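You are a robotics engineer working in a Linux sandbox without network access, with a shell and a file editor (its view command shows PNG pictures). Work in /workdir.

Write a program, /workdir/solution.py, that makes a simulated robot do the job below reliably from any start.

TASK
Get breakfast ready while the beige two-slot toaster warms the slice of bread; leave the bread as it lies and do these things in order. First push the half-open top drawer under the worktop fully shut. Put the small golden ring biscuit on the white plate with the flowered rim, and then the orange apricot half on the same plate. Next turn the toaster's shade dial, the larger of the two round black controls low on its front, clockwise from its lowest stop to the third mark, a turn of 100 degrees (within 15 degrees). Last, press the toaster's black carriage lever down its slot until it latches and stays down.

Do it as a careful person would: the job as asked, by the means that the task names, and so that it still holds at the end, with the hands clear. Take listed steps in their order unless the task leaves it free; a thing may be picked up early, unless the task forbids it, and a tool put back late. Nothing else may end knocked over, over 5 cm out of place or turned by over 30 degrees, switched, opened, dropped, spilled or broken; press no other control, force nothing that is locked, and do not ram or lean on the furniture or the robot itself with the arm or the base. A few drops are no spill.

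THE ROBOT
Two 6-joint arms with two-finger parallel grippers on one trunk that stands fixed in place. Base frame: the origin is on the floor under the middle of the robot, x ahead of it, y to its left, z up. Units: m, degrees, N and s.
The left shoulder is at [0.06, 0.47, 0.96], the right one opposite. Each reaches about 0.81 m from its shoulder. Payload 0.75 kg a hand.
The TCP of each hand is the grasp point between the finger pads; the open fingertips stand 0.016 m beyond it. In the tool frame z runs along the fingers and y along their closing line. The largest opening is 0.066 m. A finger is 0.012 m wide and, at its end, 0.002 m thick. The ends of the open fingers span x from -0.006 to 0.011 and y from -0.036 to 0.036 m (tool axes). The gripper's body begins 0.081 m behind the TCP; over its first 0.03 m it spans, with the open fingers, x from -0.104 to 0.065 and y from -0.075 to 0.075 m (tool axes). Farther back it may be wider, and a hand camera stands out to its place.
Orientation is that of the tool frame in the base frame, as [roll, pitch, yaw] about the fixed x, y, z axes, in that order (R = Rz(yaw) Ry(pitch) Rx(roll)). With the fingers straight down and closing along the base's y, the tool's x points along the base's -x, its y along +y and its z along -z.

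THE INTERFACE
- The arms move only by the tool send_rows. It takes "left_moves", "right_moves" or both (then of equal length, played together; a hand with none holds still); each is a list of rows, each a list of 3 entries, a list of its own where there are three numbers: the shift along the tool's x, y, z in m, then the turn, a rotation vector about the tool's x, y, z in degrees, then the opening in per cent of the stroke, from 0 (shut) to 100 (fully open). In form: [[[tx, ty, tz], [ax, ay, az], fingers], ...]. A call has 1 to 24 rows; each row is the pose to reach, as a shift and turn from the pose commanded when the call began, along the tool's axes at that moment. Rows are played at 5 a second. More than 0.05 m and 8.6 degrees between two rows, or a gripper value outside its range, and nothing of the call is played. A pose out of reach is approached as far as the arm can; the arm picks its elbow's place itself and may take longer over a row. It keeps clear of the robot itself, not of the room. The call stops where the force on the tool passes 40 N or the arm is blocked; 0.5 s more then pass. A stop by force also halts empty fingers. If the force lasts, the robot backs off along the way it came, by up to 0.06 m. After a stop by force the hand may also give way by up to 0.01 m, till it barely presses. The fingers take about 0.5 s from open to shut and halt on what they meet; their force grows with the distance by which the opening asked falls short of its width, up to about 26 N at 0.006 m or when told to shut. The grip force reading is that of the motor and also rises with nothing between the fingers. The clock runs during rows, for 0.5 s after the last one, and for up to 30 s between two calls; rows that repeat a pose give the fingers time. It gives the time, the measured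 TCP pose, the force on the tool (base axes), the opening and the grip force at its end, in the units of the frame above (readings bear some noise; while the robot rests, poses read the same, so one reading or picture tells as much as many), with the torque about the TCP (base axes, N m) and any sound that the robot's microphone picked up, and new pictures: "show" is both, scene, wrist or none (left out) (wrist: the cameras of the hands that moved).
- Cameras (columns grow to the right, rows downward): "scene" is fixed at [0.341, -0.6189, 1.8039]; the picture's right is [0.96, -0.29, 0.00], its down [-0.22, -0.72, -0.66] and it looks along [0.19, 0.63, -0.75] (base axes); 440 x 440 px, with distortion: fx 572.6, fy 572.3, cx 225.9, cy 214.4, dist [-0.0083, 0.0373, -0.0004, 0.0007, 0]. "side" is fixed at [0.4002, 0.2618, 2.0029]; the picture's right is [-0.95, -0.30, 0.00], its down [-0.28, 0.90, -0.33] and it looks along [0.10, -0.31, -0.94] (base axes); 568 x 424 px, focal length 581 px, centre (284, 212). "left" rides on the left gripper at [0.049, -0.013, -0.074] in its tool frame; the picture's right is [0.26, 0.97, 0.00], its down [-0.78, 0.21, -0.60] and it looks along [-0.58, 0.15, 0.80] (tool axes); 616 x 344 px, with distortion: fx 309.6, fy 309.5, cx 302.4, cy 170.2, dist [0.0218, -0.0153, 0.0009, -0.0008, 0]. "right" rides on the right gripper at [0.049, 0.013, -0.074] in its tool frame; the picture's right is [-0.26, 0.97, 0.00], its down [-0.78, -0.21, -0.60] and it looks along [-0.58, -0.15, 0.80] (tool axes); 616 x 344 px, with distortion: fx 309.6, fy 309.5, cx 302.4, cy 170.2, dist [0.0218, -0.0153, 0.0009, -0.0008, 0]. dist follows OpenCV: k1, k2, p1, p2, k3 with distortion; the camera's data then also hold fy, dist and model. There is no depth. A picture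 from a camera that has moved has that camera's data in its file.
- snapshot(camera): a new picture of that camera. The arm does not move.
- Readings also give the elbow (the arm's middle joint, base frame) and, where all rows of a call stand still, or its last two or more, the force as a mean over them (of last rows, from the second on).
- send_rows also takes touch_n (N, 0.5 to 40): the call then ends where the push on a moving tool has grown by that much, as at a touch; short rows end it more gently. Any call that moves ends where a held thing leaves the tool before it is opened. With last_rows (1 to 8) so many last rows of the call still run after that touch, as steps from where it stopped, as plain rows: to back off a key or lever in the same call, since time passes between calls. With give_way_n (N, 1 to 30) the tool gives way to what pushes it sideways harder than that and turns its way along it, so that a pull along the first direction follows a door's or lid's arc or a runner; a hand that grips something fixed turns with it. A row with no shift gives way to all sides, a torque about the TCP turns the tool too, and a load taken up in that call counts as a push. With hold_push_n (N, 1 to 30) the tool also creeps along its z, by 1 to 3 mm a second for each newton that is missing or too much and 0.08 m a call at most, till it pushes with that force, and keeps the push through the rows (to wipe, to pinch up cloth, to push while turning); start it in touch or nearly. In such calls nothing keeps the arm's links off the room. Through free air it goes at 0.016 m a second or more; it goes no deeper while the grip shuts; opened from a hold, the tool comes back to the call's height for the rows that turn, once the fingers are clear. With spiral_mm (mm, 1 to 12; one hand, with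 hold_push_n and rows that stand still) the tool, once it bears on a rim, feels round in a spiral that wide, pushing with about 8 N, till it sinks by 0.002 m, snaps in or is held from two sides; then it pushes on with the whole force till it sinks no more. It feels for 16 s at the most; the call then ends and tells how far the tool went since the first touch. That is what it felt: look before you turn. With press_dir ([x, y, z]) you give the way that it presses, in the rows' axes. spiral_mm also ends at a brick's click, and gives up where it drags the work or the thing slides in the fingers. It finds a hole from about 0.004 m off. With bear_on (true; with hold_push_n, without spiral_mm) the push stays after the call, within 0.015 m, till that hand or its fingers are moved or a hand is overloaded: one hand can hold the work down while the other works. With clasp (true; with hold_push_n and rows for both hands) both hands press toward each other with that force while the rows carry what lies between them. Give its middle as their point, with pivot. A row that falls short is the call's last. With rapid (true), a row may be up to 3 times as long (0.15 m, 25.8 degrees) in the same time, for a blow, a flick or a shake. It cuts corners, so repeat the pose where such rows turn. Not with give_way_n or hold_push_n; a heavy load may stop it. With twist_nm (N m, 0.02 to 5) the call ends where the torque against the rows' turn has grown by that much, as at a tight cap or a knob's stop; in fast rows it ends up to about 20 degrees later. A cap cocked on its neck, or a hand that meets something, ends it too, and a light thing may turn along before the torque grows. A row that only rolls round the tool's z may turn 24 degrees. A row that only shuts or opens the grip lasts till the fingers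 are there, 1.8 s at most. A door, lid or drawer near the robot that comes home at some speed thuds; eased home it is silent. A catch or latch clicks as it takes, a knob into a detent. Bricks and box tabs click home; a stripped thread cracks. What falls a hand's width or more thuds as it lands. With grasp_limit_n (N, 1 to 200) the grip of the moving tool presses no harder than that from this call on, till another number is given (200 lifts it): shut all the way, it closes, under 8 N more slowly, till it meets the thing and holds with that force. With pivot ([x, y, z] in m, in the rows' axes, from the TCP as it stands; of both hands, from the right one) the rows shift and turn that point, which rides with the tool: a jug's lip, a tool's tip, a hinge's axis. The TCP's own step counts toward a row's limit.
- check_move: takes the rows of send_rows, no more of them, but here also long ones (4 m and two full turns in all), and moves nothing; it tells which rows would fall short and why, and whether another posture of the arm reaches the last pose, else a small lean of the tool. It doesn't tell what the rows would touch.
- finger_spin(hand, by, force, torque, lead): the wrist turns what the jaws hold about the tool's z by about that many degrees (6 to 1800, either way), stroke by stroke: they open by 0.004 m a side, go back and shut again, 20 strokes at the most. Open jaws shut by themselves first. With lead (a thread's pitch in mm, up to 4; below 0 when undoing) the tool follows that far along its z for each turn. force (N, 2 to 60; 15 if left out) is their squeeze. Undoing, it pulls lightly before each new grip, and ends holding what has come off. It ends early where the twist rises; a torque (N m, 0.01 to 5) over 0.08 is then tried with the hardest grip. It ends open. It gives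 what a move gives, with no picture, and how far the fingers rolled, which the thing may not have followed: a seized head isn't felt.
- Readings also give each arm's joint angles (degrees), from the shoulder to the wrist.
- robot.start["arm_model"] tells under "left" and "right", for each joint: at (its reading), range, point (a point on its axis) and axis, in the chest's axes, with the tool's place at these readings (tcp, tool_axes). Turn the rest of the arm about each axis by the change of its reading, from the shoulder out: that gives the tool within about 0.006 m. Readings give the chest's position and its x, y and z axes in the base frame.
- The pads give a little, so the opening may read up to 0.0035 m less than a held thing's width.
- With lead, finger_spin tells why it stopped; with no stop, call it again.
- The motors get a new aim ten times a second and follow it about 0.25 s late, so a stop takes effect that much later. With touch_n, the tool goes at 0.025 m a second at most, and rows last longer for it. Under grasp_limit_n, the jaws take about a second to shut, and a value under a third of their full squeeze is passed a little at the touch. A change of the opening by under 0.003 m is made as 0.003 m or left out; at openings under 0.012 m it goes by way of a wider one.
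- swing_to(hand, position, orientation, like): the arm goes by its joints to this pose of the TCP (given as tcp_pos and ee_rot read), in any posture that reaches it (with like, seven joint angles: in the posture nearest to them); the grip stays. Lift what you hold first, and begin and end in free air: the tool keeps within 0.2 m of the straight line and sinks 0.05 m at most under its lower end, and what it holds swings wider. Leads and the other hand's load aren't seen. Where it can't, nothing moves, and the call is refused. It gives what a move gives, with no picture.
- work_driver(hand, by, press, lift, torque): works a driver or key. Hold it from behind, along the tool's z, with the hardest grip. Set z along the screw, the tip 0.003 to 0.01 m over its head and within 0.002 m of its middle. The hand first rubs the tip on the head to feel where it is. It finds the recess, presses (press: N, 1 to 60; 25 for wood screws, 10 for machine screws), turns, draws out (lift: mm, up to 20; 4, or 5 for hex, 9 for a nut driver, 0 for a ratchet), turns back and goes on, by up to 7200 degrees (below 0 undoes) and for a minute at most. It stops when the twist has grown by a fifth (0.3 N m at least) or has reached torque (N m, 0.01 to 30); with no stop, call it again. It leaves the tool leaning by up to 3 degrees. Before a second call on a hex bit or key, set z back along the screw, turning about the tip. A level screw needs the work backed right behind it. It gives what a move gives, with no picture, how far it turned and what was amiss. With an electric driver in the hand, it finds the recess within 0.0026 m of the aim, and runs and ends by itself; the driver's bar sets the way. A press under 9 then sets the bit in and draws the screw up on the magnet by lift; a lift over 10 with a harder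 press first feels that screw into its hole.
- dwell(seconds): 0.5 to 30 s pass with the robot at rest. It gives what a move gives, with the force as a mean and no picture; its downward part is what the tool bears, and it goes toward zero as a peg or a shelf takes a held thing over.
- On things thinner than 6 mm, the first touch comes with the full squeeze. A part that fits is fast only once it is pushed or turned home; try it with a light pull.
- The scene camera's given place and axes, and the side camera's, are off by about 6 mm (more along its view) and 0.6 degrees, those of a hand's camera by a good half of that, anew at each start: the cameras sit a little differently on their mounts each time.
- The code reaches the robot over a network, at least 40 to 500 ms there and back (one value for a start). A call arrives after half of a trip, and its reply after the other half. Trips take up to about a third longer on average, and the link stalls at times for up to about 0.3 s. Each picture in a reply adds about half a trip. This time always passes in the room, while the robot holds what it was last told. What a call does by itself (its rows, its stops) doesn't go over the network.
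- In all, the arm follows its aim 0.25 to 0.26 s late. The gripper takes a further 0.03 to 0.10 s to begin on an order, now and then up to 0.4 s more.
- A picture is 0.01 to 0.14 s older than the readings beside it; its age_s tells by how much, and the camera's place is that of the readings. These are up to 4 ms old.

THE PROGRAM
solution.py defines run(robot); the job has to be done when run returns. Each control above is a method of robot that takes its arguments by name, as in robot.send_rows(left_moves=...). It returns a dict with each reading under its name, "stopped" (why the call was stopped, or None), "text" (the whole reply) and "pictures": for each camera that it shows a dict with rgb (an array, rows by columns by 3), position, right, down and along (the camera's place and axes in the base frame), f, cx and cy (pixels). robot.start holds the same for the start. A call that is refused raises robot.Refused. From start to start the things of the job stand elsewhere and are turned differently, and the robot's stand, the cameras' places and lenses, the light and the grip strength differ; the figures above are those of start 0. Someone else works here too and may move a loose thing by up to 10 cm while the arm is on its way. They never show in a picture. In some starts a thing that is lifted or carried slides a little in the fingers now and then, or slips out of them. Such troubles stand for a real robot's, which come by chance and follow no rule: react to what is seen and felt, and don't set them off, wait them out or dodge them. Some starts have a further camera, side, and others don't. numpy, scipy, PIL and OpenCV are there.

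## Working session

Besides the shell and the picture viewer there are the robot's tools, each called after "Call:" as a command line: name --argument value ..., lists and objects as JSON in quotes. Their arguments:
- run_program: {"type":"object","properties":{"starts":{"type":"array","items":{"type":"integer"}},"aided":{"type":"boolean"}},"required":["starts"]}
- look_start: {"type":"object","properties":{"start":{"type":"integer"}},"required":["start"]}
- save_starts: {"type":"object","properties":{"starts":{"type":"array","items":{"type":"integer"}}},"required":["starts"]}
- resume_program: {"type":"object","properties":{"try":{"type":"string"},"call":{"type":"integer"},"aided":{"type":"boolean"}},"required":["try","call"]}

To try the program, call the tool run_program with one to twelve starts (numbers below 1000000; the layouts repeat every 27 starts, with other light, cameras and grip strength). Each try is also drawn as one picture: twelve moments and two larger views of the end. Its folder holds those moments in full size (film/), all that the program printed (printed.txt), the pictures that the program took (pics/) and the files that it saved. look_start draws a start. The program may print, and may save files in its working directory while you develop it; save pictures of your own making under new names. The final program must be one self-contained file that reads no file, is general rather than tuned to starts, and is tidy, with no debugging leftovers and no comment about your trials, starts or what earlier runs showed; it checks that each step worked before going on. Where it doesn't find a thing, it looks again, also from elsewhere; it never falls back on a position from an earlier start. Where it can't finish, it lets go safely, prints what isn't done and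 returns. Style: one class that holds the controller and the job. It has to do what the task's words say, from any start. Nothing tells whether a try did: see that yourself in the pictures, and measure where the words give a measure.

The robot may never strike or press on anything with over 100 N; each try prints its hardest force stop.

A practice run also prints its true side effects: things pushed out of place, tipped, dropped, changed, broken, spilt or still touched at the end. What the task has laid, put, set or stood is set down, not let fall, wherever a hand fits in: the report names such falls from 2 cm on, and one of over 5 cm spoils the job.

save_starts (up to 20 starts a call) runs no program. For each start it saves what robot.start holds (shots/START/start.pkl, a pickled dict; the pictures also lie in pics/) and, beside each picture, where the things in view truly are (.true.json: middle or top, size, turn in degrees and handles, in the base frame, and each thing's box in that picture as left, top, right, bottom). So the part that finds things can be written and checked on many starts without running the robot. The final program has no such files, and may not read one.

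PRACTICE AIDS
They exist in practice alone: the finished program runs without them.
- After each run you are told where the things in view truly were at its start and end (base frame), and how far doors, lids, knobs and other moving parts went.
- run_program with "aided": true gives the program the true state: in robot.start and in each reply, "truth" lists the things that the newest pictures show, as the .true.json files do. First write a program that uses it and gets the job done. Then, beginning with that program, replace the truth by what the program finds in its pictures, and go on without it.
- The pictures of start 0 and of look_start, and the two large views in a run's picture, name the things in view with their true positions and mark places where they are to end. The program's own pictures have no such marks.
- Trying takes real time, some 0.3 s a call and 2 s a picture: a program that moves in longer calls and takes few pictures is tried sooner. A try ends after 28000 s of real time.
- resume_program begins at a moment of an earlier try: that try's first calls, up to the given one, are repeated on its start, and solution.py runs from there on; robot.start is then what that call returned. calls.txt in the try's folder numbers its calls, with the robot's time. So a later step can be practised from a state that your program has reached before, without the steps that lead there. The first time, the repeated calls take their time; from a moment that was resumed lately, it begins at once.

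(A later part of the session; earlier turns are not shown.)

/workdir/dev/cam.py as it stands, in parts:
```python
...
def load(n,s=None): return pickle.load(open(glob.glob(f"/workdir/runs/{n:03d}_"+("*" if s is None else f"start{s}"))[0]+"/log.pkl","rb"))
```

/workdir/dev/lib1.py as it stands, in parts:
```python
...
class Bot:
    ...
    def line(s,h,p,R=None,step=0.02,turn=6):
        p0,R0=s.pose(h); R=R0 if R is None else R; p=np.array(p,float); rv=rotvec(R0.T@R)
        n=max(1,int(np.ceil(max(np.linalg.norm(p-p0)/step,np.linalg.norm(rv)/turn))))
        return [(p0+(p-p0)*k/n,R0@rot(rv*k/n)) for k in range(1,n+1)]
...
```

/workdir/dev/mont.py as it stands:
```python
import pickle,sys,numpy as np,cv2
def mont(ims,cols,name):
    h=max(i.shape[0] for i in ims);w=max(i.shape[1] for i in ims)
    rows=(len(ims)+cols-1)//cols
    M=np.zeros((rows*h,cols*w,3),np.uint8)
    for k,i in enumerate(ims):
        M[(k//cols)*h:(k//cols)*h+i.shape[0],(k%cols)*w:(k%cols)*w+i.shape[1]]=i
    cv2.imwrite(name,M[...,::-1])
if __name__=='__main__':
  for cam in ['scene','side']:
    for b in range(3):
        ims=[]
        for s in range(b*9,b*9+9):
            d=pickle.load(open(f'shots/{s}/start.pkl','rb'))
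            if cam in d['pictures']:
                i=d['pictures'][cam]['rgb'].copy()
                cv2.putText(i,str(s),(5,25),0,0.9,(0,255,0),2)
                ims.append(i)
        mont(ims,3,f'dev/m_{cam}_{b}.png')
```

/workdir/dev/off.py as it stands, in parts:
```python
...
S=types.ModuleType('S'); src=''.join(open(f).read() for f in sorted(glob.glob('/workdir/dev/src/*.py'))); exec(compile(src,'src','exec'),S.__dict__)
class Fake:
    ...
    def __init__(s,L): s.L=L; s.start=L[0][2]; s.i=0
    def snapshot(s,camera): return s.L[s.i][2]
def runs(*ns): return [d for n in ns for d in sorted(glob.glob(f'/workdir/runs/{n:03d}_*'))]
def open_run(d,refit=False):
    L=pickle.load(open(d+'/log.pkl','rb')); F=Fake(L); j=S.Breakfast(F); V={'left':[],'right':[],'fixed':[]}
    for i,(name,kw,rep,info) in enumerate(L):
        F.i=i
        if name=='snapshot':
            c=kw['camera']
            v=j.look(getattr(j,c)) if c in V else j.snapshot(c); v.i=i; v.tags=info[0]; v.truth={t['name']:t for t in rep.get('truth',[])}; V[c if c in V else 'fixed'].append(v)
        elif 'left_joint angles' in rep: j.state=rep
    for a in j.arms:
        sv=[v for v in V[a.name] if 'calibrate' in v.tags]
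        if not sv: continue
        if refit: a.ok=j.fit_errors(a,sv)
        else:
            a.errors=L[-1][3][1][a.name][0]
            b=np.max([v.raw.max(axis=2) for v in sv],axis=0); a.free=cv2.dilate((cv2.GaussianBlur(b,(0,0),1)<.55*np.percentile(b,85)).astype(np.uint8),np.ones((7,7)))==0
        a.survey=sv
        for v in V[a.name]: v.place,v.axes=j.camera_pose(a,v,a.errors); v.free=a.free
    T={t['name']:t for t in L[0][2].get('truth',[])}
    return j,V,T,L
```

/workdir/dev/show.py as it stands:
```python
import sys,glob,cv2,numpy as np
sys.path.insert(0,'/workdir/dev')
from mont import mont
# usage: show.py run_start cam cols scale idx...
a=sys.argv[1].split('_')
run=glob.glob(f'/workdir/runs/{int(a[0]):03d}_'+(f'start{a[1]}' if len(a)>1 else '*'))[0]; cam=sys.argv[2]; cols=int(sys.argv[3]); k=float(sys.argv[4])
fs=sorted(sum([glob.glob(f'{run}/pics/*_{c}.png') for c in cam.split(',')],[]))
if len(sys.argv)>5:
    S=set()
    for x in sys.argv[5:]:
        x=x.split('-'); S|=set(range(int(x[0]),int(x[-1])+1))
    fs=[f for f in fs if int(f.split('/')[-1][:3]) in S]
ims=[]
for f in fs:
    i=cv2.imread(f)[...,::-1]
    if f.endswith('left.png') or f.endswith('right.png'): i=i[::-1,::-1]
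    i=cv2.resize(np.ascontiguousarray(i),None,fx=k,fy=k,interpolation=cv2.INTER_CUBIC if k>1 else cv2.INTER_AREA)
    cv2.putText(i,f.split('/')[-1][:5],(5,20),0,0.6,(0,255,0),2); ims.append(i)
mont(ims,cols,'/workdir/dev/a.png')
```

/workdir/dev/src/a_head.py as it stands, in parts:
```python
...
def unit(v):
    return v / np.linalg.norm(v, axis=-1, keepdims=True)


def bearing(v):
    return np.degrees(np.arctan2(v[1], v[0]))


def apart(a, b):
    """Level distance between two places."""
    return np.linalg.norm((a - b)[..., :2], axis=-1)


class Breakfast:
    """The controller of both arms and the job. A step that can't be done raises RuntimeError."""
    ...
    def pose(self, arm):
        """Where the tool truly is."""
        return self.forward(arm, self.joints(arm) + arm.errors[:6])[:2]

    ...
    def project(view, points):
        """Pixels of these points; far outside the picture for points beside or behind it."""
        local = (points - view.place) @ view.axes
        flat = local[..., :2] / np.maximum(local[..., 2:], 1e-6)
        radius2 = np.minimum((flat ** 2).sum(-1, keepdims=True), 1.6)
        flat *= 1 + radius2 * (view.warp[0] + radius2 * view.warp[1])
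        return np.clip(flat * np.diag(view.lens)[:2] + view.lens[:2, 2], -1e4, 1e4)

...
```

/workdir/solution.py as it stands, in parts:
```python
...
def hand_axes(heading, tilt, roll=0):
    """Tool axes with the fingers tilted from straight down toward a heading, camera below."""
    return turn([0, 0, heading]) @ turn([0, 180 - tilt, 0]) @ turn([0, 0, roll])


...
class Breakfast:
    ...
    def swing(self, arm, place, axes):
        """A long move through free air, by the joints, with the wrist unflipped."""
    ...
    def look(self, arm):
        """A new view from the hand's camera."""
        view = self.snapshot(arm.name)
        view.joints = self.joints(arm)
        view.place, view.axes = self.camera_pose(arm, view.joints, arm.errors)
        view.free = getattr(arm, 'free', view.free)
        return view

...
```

```bash
cd /workdir; for f in dev/e3.py dev/e4.py dev/e5.py; do echo "--- $f"; cat $f; done; ls runs; cat dev/t12.py; cat dev/t14.py
```

```text
--- dev/e3.py
def run(robot):
    b=Bot(robot); rng=np.random.default_rng(int(abs(robot.start['left_tcp_pos'][0])*1e4))
    try:
        for h,c,az,ti in(('right',[0.60,-0.16,1.01],0,58),('left',[0.62,0.25,1.0],-22,42)):
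            b.swing(h,np.array(c)+[-0.12,0,0.06],tool(az,ti))
            b.move(h,hold=1)
            p=np.array(c)
            for k in range(70):
                a=rng.choice([0.003,0.008,0.03])
                p=np.clip(p+rng.uniform(-a,a,3),np.array(c)-0.03,np.array(c)+0.03)
                b.move(h,p,tool(az,ti),step=rng.choice([0.004,0.01,0.03]),hold=int(rng.choice([0,2])))
                if k%10==9: b.note('dwell',robot.dwell(seconds=1.0),h); b.move(h,tag='zero')
            b.move(h,[0.3,0.47 if h=='left' else -0.47,1.158],tool(0,0))
        print(b.log[1][1]['text'][-300:])
    finally:
        b.save()
--- dev/e4.py
def run(robot):
    b=Bot(robot); h='right'; b.off[h]=np.array([-0.23,-0.42,0.62,1.13,-1.63,2.24])
    try:
        b.swing(h,[0.36,-0.36,1.06],tool(10,20))
        b.move(h,[0.33,-0.30,0.98],tool(0,20),show='wrist')
        b.move(h,[0.36,-0.22,0.90],tool(0,35),show='wrist')
        b.move(h,[0.40,-0.22,0.84],tool(0,55),show='wrist')
        b.move(h,[0.44,-0.206,0.835],tool(10,72),show='both',grip=0)
        b.move(h,[0.49,-0.206,0.835],step=0.01,show='both')
        for k in range(16): b.shove(h,[0.01,0,0],2,show='both' if k in(4,11,15) else None)
        b.move(h,[0.42,-0.22,0.84],tool(0,55),show='both',grip=100)
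        b.move(h,[0.36,-0.22,0.90],tool(0,35),show='wrist')
        b.move(h,[0.40,-0.28,1.0],tool(15,35),show='wrist')
        b.move(h,[0.60,-0.28,0.98],tool(20,42))
        b.move(h,[0.63,-0.27,0.94],step=0.01,show='wrist')
        for k in range(12): b.shove(h,[0,0,-0.003])
        b.move(h,[0.63,-0.27,0.95],step=0.01)
        b.move(h,[0.63,-0.27,0.90],step=0.004,touch_n=3,show='wrist')
        b.shove(h,[0,0,0])
        for k in range(8): b.shove(h,[0,0,0.004])
        b.move(h,[0.58,-0.2,1.05],tool(10,55),grip=0)
        b.move(h,[0.60,-0.12,1.11],tool(10,55))
        b.move(h,[0.668,-0.12,1.105],step=0.01,show='both')
        for k in range(16): b.shove(h,[0,0,-0.01],2,show='both' if k in(3,8,13) else None)
        b.move(h,b.pose(h)[0]+[-0.02,0,0.02],step=0.01)
        b.move(h,[0.57,-0.15,1.02],tool(0,55),grip=100,show='both')
    finally:
        b.save()
--- dev/e5.py
def run(robot):
    b=Bot(robot)
    T={t['name']:t for t in robot.start['truth']}
    yd=T['toaster browning dial']['centre'][1]; ap=np.array(T['apricot half']['centre']); bi=np.array(T['ring biscuit']['centre']); pl=np.array(T['floral plate']['centre'])
    def go(h,p,R,tag): b.move(h,p,R,show='wrist',hold=1,tag=tag,step=0.03)
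    def at(h,c,ti,back,up,tag):
        s=b.m[h][1][1]; R=tool(np.degrees(np.arctan2(c[1]-s[1],c[0]-s[0])),ti); go(h,c-R[:,2]*back+[0,0,up],R,tag)
    try:
        h='right'
        b.swing(h,[0.33,yd-0.12,1.05],tool(10,10))
        go(h,[0.33,yd-0.10,1.0],tool(5,8),'r1')
        go(h,[0.36,yd-0.08,0.92],tool(0,32),'r2')
        go(h,[0.38,yd-0.04,0.87],tool(10,45),'r3')
        go(h,[0.44,yd,1.09],tool(35,15),'r4')
        go(h,[0.53,yd,1.03],tool(0,50),'r5')
        at(h,ap,36,0.12,0.02,'r6')
        at(h,ap,42,0.07,0.012,'r7')
        b.move(h,[0.3,-0.47,1.1],tool(0,10),step=0.03)
        h='left'
        b.swing(h,[0.34,0.38,1.05],tool(-10,20))
        go(h,[0.36,0.36,0.95],tool(-10,35),'l1')
        go(h,[0.42,0.34,1.10],tool(-15,15),'l2')
        go(h,[0.46,yd+0.37,1.08],tool(-35,18),'l3')
        go(h,[0.50,yd+0.35,1.04],tool(0,40),'l4')
        at(h,bi,36,0.12,0.02,'l5')
        at(h,bi,42,0.07,0.012,'l6')
        at(h,pl,38,0.12,0.01,'l7')
    finally:
        b.save()
003_start0
004_start0
004_start7
004_start9
005_start7
005_start9
006_start9
007_start0
007_start1
007_start2
007_start3
007_start4
007_start5
007_start6
007_start7
007_start8
007_start9
008_start10
008_start11
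008_start13
008_start17
008_start20
008_start8
009_start13
010_start10
010_start11
010_start14
010_start17
010_start20
010_start8
from off import *
from mont import mont
ims=[]
def pol(a,p,t):
    p=p-a.shoulder; t=np.array(t)-a.shoulder
    return np.array([(np.hypot(*p[:2])-np.hypot(*t[:2]))*1e3,(S.bearing(p)-S.bearing(t))*np.pi/180*np.hypot(*t[:2])*1e3,(p[2]-t[2])*1e3]).round(1)
for d in runs(9,10):
    j,V,T,L=open_run(d); R=V['right']; Lf=V['left']; print(d[-7:])
    C=[j.controls_in(v) for v in R]; print(' controls',[i for i,c in enumerate(C) if c],[i for i,v in enumerate(Lf) if j.controls_in(v)],[round(np.linalg.norm(c.place-T['toaster browning dial']['centre'])*1e3) for c in C if c])
    ok=[i for i in(12,13,14) if C[i]]
    dial,m=j.crossing([R[i] for i in ok],np.array([C[i].dial.ray for i in ok])); but,m2=j.crossing([R[i] for i in ok],np.array([C[i].button.ray for i in ok]))
    to=S.Record(dial=dial,inward=np.array([1.,0,0])); pd=[j.paddle_in(R[i],to) for i in(12,13)]
    print(' dial',pol(j.right,dial,T['toaster browning dial']['centre']),round(m*1e3,1),'button',((but-dial)*1e3).round(1),'angle',[round(j.pointer_angle(R[i],C[i].dial,to),1) for i in ok],'paddle',[None if p is None else ((p-dial)*1e3).round(1) for p in pd])
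    print(' apricot',[pol(j.right,f.place,T['apricot half']['centre'])[:2] for v in R[10:12] for f in j.foods(v) if not f.ring],'biscuit',[pol(j.left,f.place,T['ring biscuit']['centre'])[:2] for v in Lf[9:12] for f in j.foods(v) if f.ring])
    pc=np.array(T['floral plate']['centre'])
    for a,v in((j.right,R[9]),(j.left,Lf[9])): print(' plate',pol(a,j.plate_in(v,pc+[.02,.03,0],.12),pc)[:2],np.round(j.dbg,2),end='')
    for v in V['fixed']: print(' fx',((j.plate_in(v,np.array([.68,0.05,0]),.3)-pc)[:2]*1e3).round(),np.round(j.dbg,2),end='')
    t0=time.time(); print('\n lines',*[x.round(3) for x in j.lines_below_top(j.right.survey)],round(time.time()-t0,1),j.dbg[0].max().round(1))
    ims.append(cv2.resize(cv2.applyColorMap(np.clip(j.dbg[0].T[::-1]*12,0,255).astype(np.uint8),cv2.COLORMAP_TURBO)[...,::-1],None,fx=3,fy=3,interpolation=0))
mont(ims,4,'dev/a.png')
from off import *
from scipy.optimize import least_squares
import cal
def truefit(j,a,vs,T):
    f,s,A,B=j.match(vs,a.free); M=np.c_[f,s,A,B]; O=[]
    _,pair,cn=np.unique(f*99+s,return_inverse=True,return_counts=True); w=np.minimum(1,np.sqrt(12/cn[pair]))
    dial=np.array(T['toaster browning dial']['centre'])
    for k,v in enumerate(vs):
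        c=j.controls_in(v)
        if c: O+=[(k,*j.sights(v,c.dial.pixel)[0],*dial,1),(k,*j.sights(v,c.button.pixel)[0],*(dial+[.003,.06,0]),1)]
        for fd in j.foods(v):
            for n in('ring biscuit','apricot half'):
                if S.apart(fd.place,np.array(T[n]['centre']))<.04: O.append((k,*(S.unit(fd.place-v.place)@v.axes),*T[n]['centre'],.5 if n[0]=='r' else .3))
    O=np.array(O); corners=S.TIP_CORNER*[[1,-1,1],[1,1,1]]; cs=j.fingertips(a,vs[0],np.max([v.raw.max(2) for v in vs],0),corners)
    def res(e):
        C,R=map(np.array,zip(*[j.camera_pose(a,v,e) for v in vs])); g=cal.epi(M,C,R)/.6; k=O[:,0].astype(int)
        an=((np.einsum('nji,nj->ni',R[k],S.unit(O[:,4:7]-C[k]))-O[:,1:4])*310*O[:,7:8]).ravel()/.5
        tips=S.unit(corners-a.mount[0]-e[6:9]/1000)@a.mount[1]@S.turn(e[9:])
        return np.r_[w*g/(1+g*g)**.35,an/(1+an*an/9)**.25,310*(tips-cs).ravel()/.3,e/S.SPREAD]
    return least_squares(res,a.errors,x_scale=S.SPREAD).x
def err(j,a,et,p,R,true):
    q=j.inverse(a,p,R,np.array([S.bearing(p-a.shoulder),50,40,0,40,0.])); pt=j.forward(a,q-a.errors[:6]+et[:6])[0]
    return ((pt-true)@S.turn([0,0,S.bearing(p-a.shoulder)])*1e3).round(1)
if __name__=='__main__':
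  for d in runs(*map(int,sys.argv[1:])):
    j,V,T,L=open_run(d,True); print(d[-7:])
    L[-1][3][1].update({a.name:(a.errors,a.aim) for a in j.arms}); pickle.dump(L,open(d+'/log.pkl','wb'))
    for a,n in((j.right,'apricot half'),(j.left,'ring biscuit')):
        vs=V[a.name]; et=truefit(j,a,vs,T); c=np.array(T[n]['centre']); print(' ',et.round(1),(a.errors-et).round(1)[1:])
        lv=j.level_near(vs[10:12],c); s1=j.dbg.max(); lv2=j.level_near(vs[9:11],c); s2=j.dbg.max()
        R=S.hand_axes(S.bearing(c-a.shoulder),45)
        print('    level',round((lv-.91)*1e3,1),s1.round(2),round((lv2-.91)*1e3,1),s2.round(2),[err(j,a,et,f.place,R,c*[1,1,0]+[0,0,.917]) for v in vs[10:12] for f in j.foods(v,lv) if S.apart(f.place,c)<.05])
```

```bash
cd /workdir; python3 dev/show.py 10_8 right 3 0.8 | tail -1; ls runs/010_start8/pics; python3 - <<'E'
import json,glob
print(open(glob.glob('/workdir/shots/0/pics/*scene.true.json')[0]).read()[:200])
T=json.load(open(glob.glob('/workdir/shots/0/pics/*scene.true.json')[0]))
T=T if isinstance(T,list) else T.get('things',T)
for t in T: print({k:v for k,v in t.items() if k not in('box',)})
E
```

```text
000_left.json
000_left.png
000_right.json
000_right.png
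000_scene.json
000_scene.png
000_side.json
000_side.png
001_right.json
001_right.png
003_right.json
003_right.png
005_right.json
005_right.png
008_right.json
008_right.png
010_right.json
010_right.png
012_right.json
012_right.png
015_right.json
015_right.png
017_right.json
017_right.png
019_right.json
019_right.png
023_right.json
023_right.png
025_right.json
025_right.png
028_right.json
028_right.png
030_right.json
030_right.png
032_right.json
032_right.png
035_right.json
035_right.png
037_left.json
037_left.png
039_left.json
039_left.png
042_left.json
042_left.png
044_left.json
044_left.png
046_left.json
046_left.png
049_left.json
049_left.png
051_left.json
051_left.png
053_left.json
053_left.png
056_left.json
056_left.png
060_left.json
060_left.png
062_left.json
062_left.png
065_left.json
065_left.png
067_scene.json
067_scene.png
068_side.json
068_side.png
{"time_s": 0.0, "things": [{"name": "top right sink run drawer", "centre": [0.732, -0.206, 0.778], "handles": [[0.487, -0.206, 0.796]], "moves": "slides", "axis": [-1.0, 0.0, 0.0], "now": 0.09, "shut_
{'name': 'top right sink run drawer', 'centre': [0.732, -0.206, 0.778], 'handles': [[0.487, -0.206, 0.796]], 'moves': 'slides', 'axis': [-1.0, 0.0, 0.0], 'now': 0.09, 'shut_open': [0.0, 0.475]}
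{'name': 'ring biscuit', 'centre': [0.696, 0.261, 0.915], 'size': [0.039, 0.045, 0.011], 'yaw': -159.0, 'tilt': 0, 'foot_top_z': [0.91, 0.921]}
{'name': 'floral plate', 'centre': [0.66, 0.1, 0.92], 'size': [0.2, 0.2, 0.021], 'yaw': 90.0, 'tilt': 0, 'foot_top_z': [0.91, 0.931]}
{'name': 'apricot half', 'centre': [0.609, -0.094, 0.918], 'size': [0.041, 0.035, 0.017], 'yaw': 25.0, 'tilt': 0, 'foot_top_z': [0.91, 0.927]}
{'name': 'toaster browning dial', 'centre': [0.692, -0.15, 0.948], 'handles': [[0.691, -0.15, 0.948]], 'moves': 'turns', 'axis': [1.0, 0.0, 0.0], 'pivot': [0.698, -0.15, 0.948], 'now': 0.0, 'shut_open': [0.0, 250.0]}
{'name': 'toaster lever', 'centre': [0.801, -0.12, 1.036], 'handles': [[0.682, -0.12, 1.073]], 'moves': 'slides', 'axis': [0.0, 0.0, -1.0], 'now': -0.0, 'shut_open': [0.0, 0.076]}
{'name': 'tongs', 'centre': [0.635, 0.506, 0.925], 'size': [0.269, 0.045, 0.03], 'yaw': 90.0, 'tilt': 0, 'foot_top_z': [0.91, 0.94], 'handles': [[0.65, 0.474, 0.925]]}
```

View /workdir/dev/a.png

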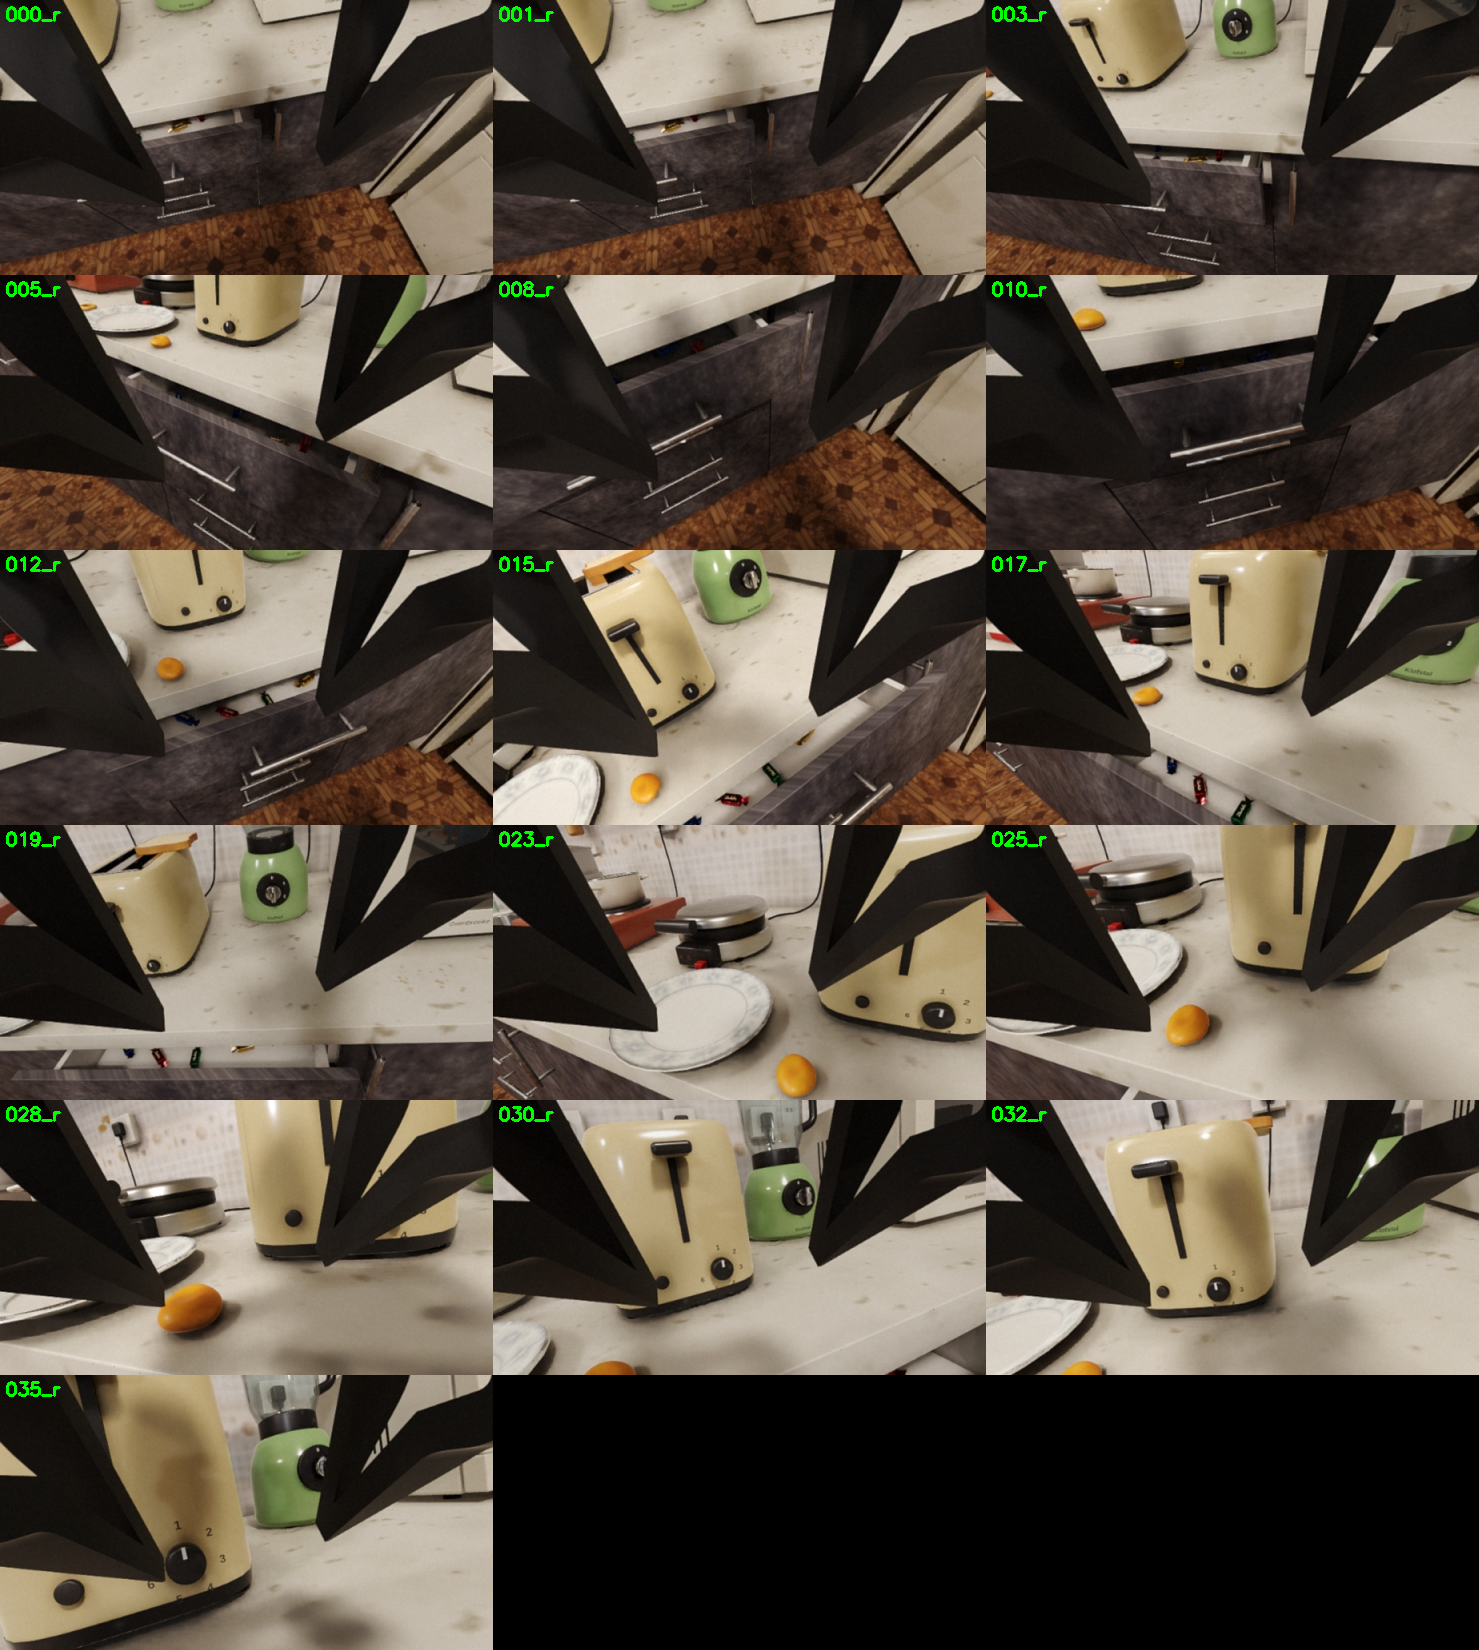

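View /workdir/start0/pics/000_scene.png

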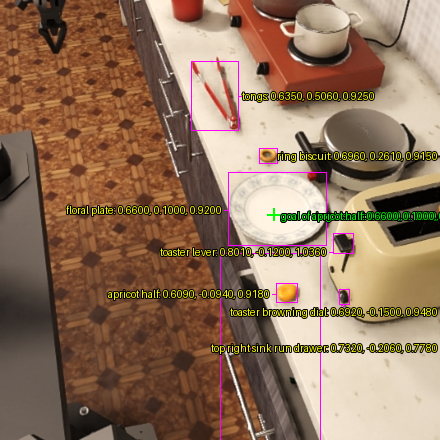

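```bash
cd /workdir; cat > dev/e7.py <<'E'
def experiment(j):
    j.swing(j.right,np.array([.28,-.06,1.21]),hand_axes(90,54))
    for roll in (0,45,90,-45,-90):
        j.swing(j.left,np.array([.28,.14,1.12]),hand_axes(0,0,roll)); j.state=j.robot.dwell(seconds=.5)
        j.look(j.right)
E
cat dev/src/*.py dev/hook.py dev/e7.py > solution.py
```

```text
(no output)
```

Call:
run_program --starts '[0]' --aided true

```text
start 0: the program ran to its end; ended at 18 s after 16 calls; force stops 0; side effects: none; picture: runs/011_start0/film.png
truly, at the start (base frame, m): top right sink run drawer middle [0.732, -0.206, 0.778], slid to 0.09 (shut 0.0, open 0.475); ring biscuit middle [0.696, 0.261, 0.915], turned -159.0 degrees; floral plate middle [0.66, 0.1, 0.92], turned 90.0 degrees; apricot half middle [0.609, -0.094, 0.918], turned 25.0 degrees; toaster browning dial middle [0.692, -0.15, 0.948], turned to 0.0 degrees (shut 0.0, open 250.0); toaster lever middle [0.801, -0.12, 1.036], slid to -0.0 (shut 0.0, open 0.076); tongs middle [0.635, 0.506, 0.925], turned 90.0 degrees
truly, at the end (base frame, m): top right sink run drawer middle [0.732, -0.206, 0.778], slid to 0.09 (shut 0.0, open 0.475); ring biscuit middle [0.696, 0.261, 0.915], turned -159.0 degrees; floral plate middle [0.66, 0.1, 0.92], turned 90.0 degrees; apricot half middle [0.609, -0.094, 0.918], turned 25.0 degrees; toaster browning dial middle [0.692, -0.15, 0.948], turned to 0.0 degrees (shut 0.0, open 250.0); toaster lever middle [0.801, -0.12, 1.036], slid to -0.0 (shut 0.0, open 0.076)
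truly, parts that move: top right sink run drawer slides from 0 (shut) to 475 (open) mm: 90 at the start, 90 to 90 on the way, 90 at the end; toaster browning dial turns from 0 (shut) to 250 (open) degrees: 0 at the start, 0 to 0 on the way, 0 at the end; toaster lever slides from 0 (shut) to 76 (open) mm: -0 at the start, -0 to -0 on the way, -0 at the end
```

```bash
cd /workdir; cat > dev/t19.py <<'E'
from off import *
from mont import mont
d=runs(11)[0]; L=pickle.load(open(d+'/log.pkl','rb')); F=Fake(L); j=S.Breakfast(F); ims=[]
for i,(name,kw,rep,info) in enumerate(L):
    F.i=i
    if name=='snapshot':
        v=j.look(j.right); p,R=j.pose(j.left)
        # rectified picture in the plane through the TCP that holds tool z and faces the camera
        n=S.unit(v.place-p); z=R[:,2]; u=S.unit(np.cross(z,n))
        a=np.arange(-.11,.11,.0005); b=np.arange(-.16,.04,.0005)
        G=p+a[None,:,None]*u+b[:,None,None]*z
        im=cv2.remap(v.raw,j.project(v,G).astype(np.float32),None,cv2.INTER_CUBIC); im=(255*(im/255.)**.6).astype(np.uint8)
        for k in range(0,440,40): cv2.line(im,(k+20,0),(k+20,400),(0,255,0) if k==200 else (0,120,255),1)
        for k in range(0,400,40): cv2.line(im,(0,k),(440,k),(0,255,0) if k==320 else (0,120,255),1)
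        cv2.putText(im,str((u@R).round(2)),(5,390),0,.5,(255,0,0),2); ims.append(im)
    elif 'left_joint angles' in rep: j.state=rep
mont(ims,3,'/workdir/dev/a.png')
E
cd dev; python3 t19.py
```

```text
(no output)
```

View /workdir/dev/a.png

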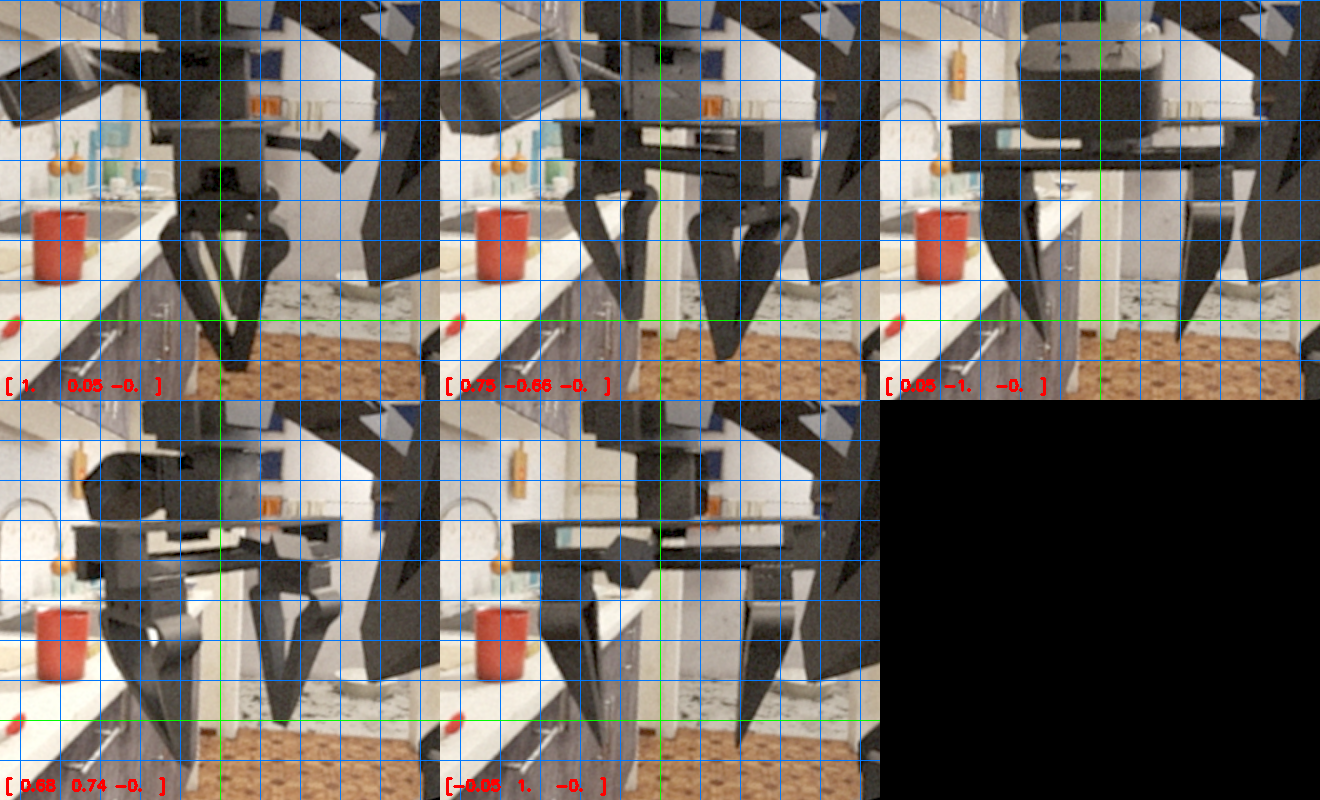

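```bash
cd /workdir/dev; cat > t20.py <<'E'
from off import *
import json
def hand(w,side):
    s=np.linspace(0.12,1,8)[:,None]; P=[]
    for sy in(1,-1):
        for a,b in(((.008,w+.002,.016),(.027,w+.029,-.05)),((.008,w,.016),(.027,w,-.05)),((-.005,w+.002,.016),(-.025,w+.029,-.05))):
            P+=list((np.array(a)*(1-s)+np.array(b)*s)*[1,sy,1])
        P+=[(.066,-side*.013+sy*.01,-.072),(.02,sy*.075,-.081)]
    return np.array(P)
def clear(p,R,pl,H):
    X=p+H@R.T; r=S.apart(X,pl); z=X[:,2]-.91
    prof=np.interp(r,[.06,.1],[.005,.021])
    dp=np.where(r<.1,np.where(r>.065,z-prof,1),np.where(z>.021,np.hypot(r-.1,z-.021),r-.1))
    dw=np.where(X[:,0]>.573,z,np.where(z>0,np.hypot(.573-X[:,0],z),.573-X[:,0])); dw[np.linalg.norm(H[:,[0,2]]-[.008,.016],axis=1)<.05]=1
    return min(dp.min(),dw.min())
def best(sh,side,spot,pl,w,lift):
    H=hand(w,side); b=(-1,0,0)
    for d in range(-30,31,5):
        for t in range(34,72,2):
            R=S.hand_axes(S.bearing(spot-sh)+d,t); p=spot-R@[.002,0,.012]; p[2]=spot[2]-(R@S.TIP_CORNER)[2]
            if np.linalg.norm(p+[0,0,lift]-.2*R[:,2]-sh)<=.601:
                b=max(b,(round(clear(p,R,pl,H),4),t,d)); break
    return b
Ls=np.array([.06,.47,.96]); Rs=Ls*[1,-1,1]
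for pl in([.66,.1],[.652,.108],[.655,.118],[.66,.075],[.66,.05]):
    pl=np.r_[pl,.91]; u=S.unit((Rs-pl)*[1,1,0])
    print(pl,'direct',[(r,best(Rs,-1,pl+u*r+[0,0,.005],pl,.024,.018)) for r in(.045,.055,.065)])
    for x in(.6,.61): print('   relay',x,[(d,best(Ls,1,np.array([x,pl[1]-np.sqrt(d*d-(x-pl[0])**2),.91]),pl,.03,.03),best(Rs,-1,np.array([x,pl[1]-np.sqrt(d*d-(x-pl[0])**2),.91]),pl,.026,.03)[0]) for d in(.145,.15,.155,.16,.165)])
seen=set()
for n in range(27):
    T={t['name']:t for t in json.load(open(glob.glob(f'/workdir/shots/{n}/pics/*scene.true.json')[0]))['things']}
    print(n,*[np.array(T[k]['centre'][:2]) for k in('floral plate','apricot half','ring biscuit') if k in T],end=' | ')
E
python3 t20.py
```

```text
[0.66 0.1  0.91] direct [(0.045, (np.float64(-0.0072), 64, 0)), (0.055, (np.float64(-0.0063), 60, 0)), (0.065, (np.float64(-0.0067), 56, 0))]
   relay 0.6 [(0.145, (np.float64(0.009), 58, 30), np.float64(0.0316)), (0.15, (np.float64(0.0136), 60, 30), np.float64(0.0329)), (0.155, (np.float64(0.016), 56, 25), np.float64(0.0329)), (0.16, (np.float64(0.0158), 56, 20), np.float64(0.0329)), (0.165, (np.float64(0.0158), 56, 20), np.float64(0.0331))]
   relay 0.61 [(0.145, (np.float64(0.0082), 62, 30), np.float64(0.0301)), (0.15, (np.float64(0.0107), 60, 25), np.float64(0.0316)), (0.155, (np.float64(0.0105), 62, 25), np.float64(0.0329)), (0.16, (np.float64(0.0123), 60, 20), np.float64(0.0329)), (0.165, (np.float64(0.0105), 62, 20), np.float64(0.0329))]
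[0.652 0.108 0.91 ] direct [(0.045, (np.float64(-0.0072), 64, 0)), (0.055, (np.float64(-0.0063), 60, 0)), (0.065, (np.float64(-0.0067), 56, 0))]
   relay 0.6 [(0.145, (np.float64(0.0082), 56, 30), np.float64(0.0316)), (0.15, (np.float64(0.0128), 58, 30), np.float64(0.0316)), (0.155, (np.float64(0.0153), 60, 30), np.float64(0.0329)), (0.16, (np.float64(0.0144), 58, 25), np.float64(0.0329)), (0.165, (np.float64(0.0158), 56, 20), np.float64(0.0329))]
   relay 0.61 [(0.145, (np.float64(0.0076), 60, 30), np.float64(0.0301)), (0.15, (np.float64(0.0105), 62, 30), np.float64(0.0316)), (0.155, (np.float64(0.0115), 60, 25), np.float64(0.0316)), (0.16, (np.float64(0.0105), 62, 25), np.float64(0.0329)), (0.165, (np.float64(0.0119), 60, 20), np.float64(0.0329))]
[0.655 0.118 0.91 ] direct [(0.045, (np.float64(-0.0101), 68, 0)), (0.055, (np.float64(-0.0075), 62, 0)), (0.065, (np.float64(-0.0076), 58, 0))]
   relay 0.6 [(0.145, (np.float64(0.0084), 52, 30), np.float64(0.0301)), (0.15, (np.float64(0.013), 54, 30), np.float64(0.0316)), (0.155, (np.float64(0.0178), 56, 30), np.float64(0.0316)), (0.16, (np.float64(0.0177), 54, 25), np.float64(0.0329)), (0.165, (np.float64(0.0182), 52, 20), np.float64(0.0329))]
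   relay 0.61 [(0.145, (np.float64(0.0079), 58, 30), np.float64(0.0286)), (0.15, (np.float64(0.0125), 58, 30), np.float64(0.0301)), (0.155, (np.float64(0.0133), 56, 25), np.float64(0.0301)), (0.16, (np.float64(0.014), 58, 25), np.float64(0.0316)), (0.165, (np.float64(0.0141), 56, 20), np.float64(0.0316))]
[0.66  0.075 0.91 ] direct [(0.045, (np.float64(-0.0012), 56, 0)), (0.055, (np.float64(-0.0016), 52, 0)), (0.065, (np.float64(-0.0043), 50, 0))]
   relay 0.6 [(0.145, (np.float64(0.0091), 66, 30), np.float64(0.0329)), (0.15, (np.float64(0.0095), 68, 30), np.float64(0.0329)), (0.155, (np.float64(0.0105), 62, 20), np.float64(0.0329)), (0.16, (np.float64(0.0105), 62, 20), np.float64(0.0329)), (0.165, (np.float64(0.0105), 62, 15), np.float64(0.0336))]
   relay 0.61 [(0.145, (np.float64(0.0057), 66, 25), np.float64(0.0329)), (0.15, (np.float64(0.0052), 68, 25), np.float64(0.0329)), (0.155, (np.float64(0.007), 66, 20), np.float64(0.0329)), (0.16, (np.float64(0.0052), 68, 20), np.float64(0.0329)), (0.165, (np.float64(0.0068), 66, 15), np.float64(0.0329))]
[0.66 0.05 0.91] direct [(0.045, (np.float64(0.003), 50, 0)), (0.055, (np.float64(-0.0004), 48, 0)), (0.065, (np.float64(-0.0037), 44, 0))]
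   relay 0.6 [(0.145, (np.float64(0.0034), 66, 20), np.float64(0.0329)), (0.15, (np.float64(0.0052), 68, 20), np.float64(0.0329)), (0.155, (np.float64(0.004), 66, 15), np.float64(0.0329)), (0.16, (np.float64(0.0052), 68, 15), np.float64(0.0329)), (0.165, (np.float64(0.0027), 68, 10), np.float64(0.0337))]
   relay 0.61 [(0.145, (np.float64(-0.0153), 64, -5), np.float64(0.0329)), (0.15, (np.float64(-0.0141), 66, -5), np.float64(0.0329)), (0.155, (np.float64(-0.0142), 68, 0), np.float64(0.0329)), (0.16, (np.float64(-0.016), 70, 5), np.float64(0.0329)), (0.165, (-1, 0, 0), np.float64(0.0329))]
0 [0.66 0.1 ] [ 0.609 -0.094] [0.696 0.261] | 1 [0.66 0.05] [ 0.608 -0.163] [0.599 0.232] | 2 [0.66 0.1 ] [ 0.627 -0.11 ] [0.722 0.274] | 3 [0.66 0.1 ] [ 0.655 -0.129] [0.717 0.297] | 4 [0.652 0.108] [ 0.627 -0.14 ] [0.661 0.305] | 5 [0.66 0.1 ] [ 0.636 -0.072] [0.73  0.248] | 6 [0.66 0.1 ] [ 0.651 -0.134] [0.688 0.323] | 7 [0.66 0.1 ] [ 0.614 -0.105] [0.675 0.249] | 8 [0.66 0.05] [ 0.612 -0.096] [0.671 0.229] | 9 [0.66 0.1 ] [ 0.599 -0.073] [0.601 0.28 ] | 10 [0.66 0.1 ] [ 0.607 -0.154] [0.646 0.279] | 11 [0.66 0.1 ] [ 0.622 -0.087] [0.723 0.308] | 12 [0.66 0.1 ] [ 0.613 -0.124] [0.613 0.279] | 13 [0.66 0.1 ] [ 0.656 -0.108] [0.724 0.292] | 14 [0.66 0.1 ] [ 0.602 -0.093] [0.606 0.32 ] | 15 [0.66 0.1 ] [ 0.613 -0.057] [0.635 0.269] | 16 [0.66 0.1 ] [ 0.6   -0.112] [0.709 0.264] | 17 [0.66 0.1 ] [ 0.637 -0.138] [0.716 0.329] | 18 [0.66 0.1 ] [ 0.612 -0.088] [0.676 0.284] | 19 [0.66 0.1 ] [ 0.656 -0.095] [0.679 0.254] | 20 [0.655 0.118] [ 0.596 -0.088] [0.684 0.327] | 21 [0.66 0.1 ] [ 0.607 -0.139] [0.623 0.312] | 22 [0.66 0.1 ] [ 0.652 -0.109] [0.685 0.303] | 23 [0.66 0.1 ] [ 0.648 -0.103] [0.678 0.256] | 24 [0.66 0.1 ] [ 0.622 -0.143] [0.714 0.304] | 25 [0.66 0.1 ] [ 0.596 -0.129] [0.638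 0.257] | 26 [0.66 0.1 ] [ 0.638 -0.149] [0.688 0.286] | 
```

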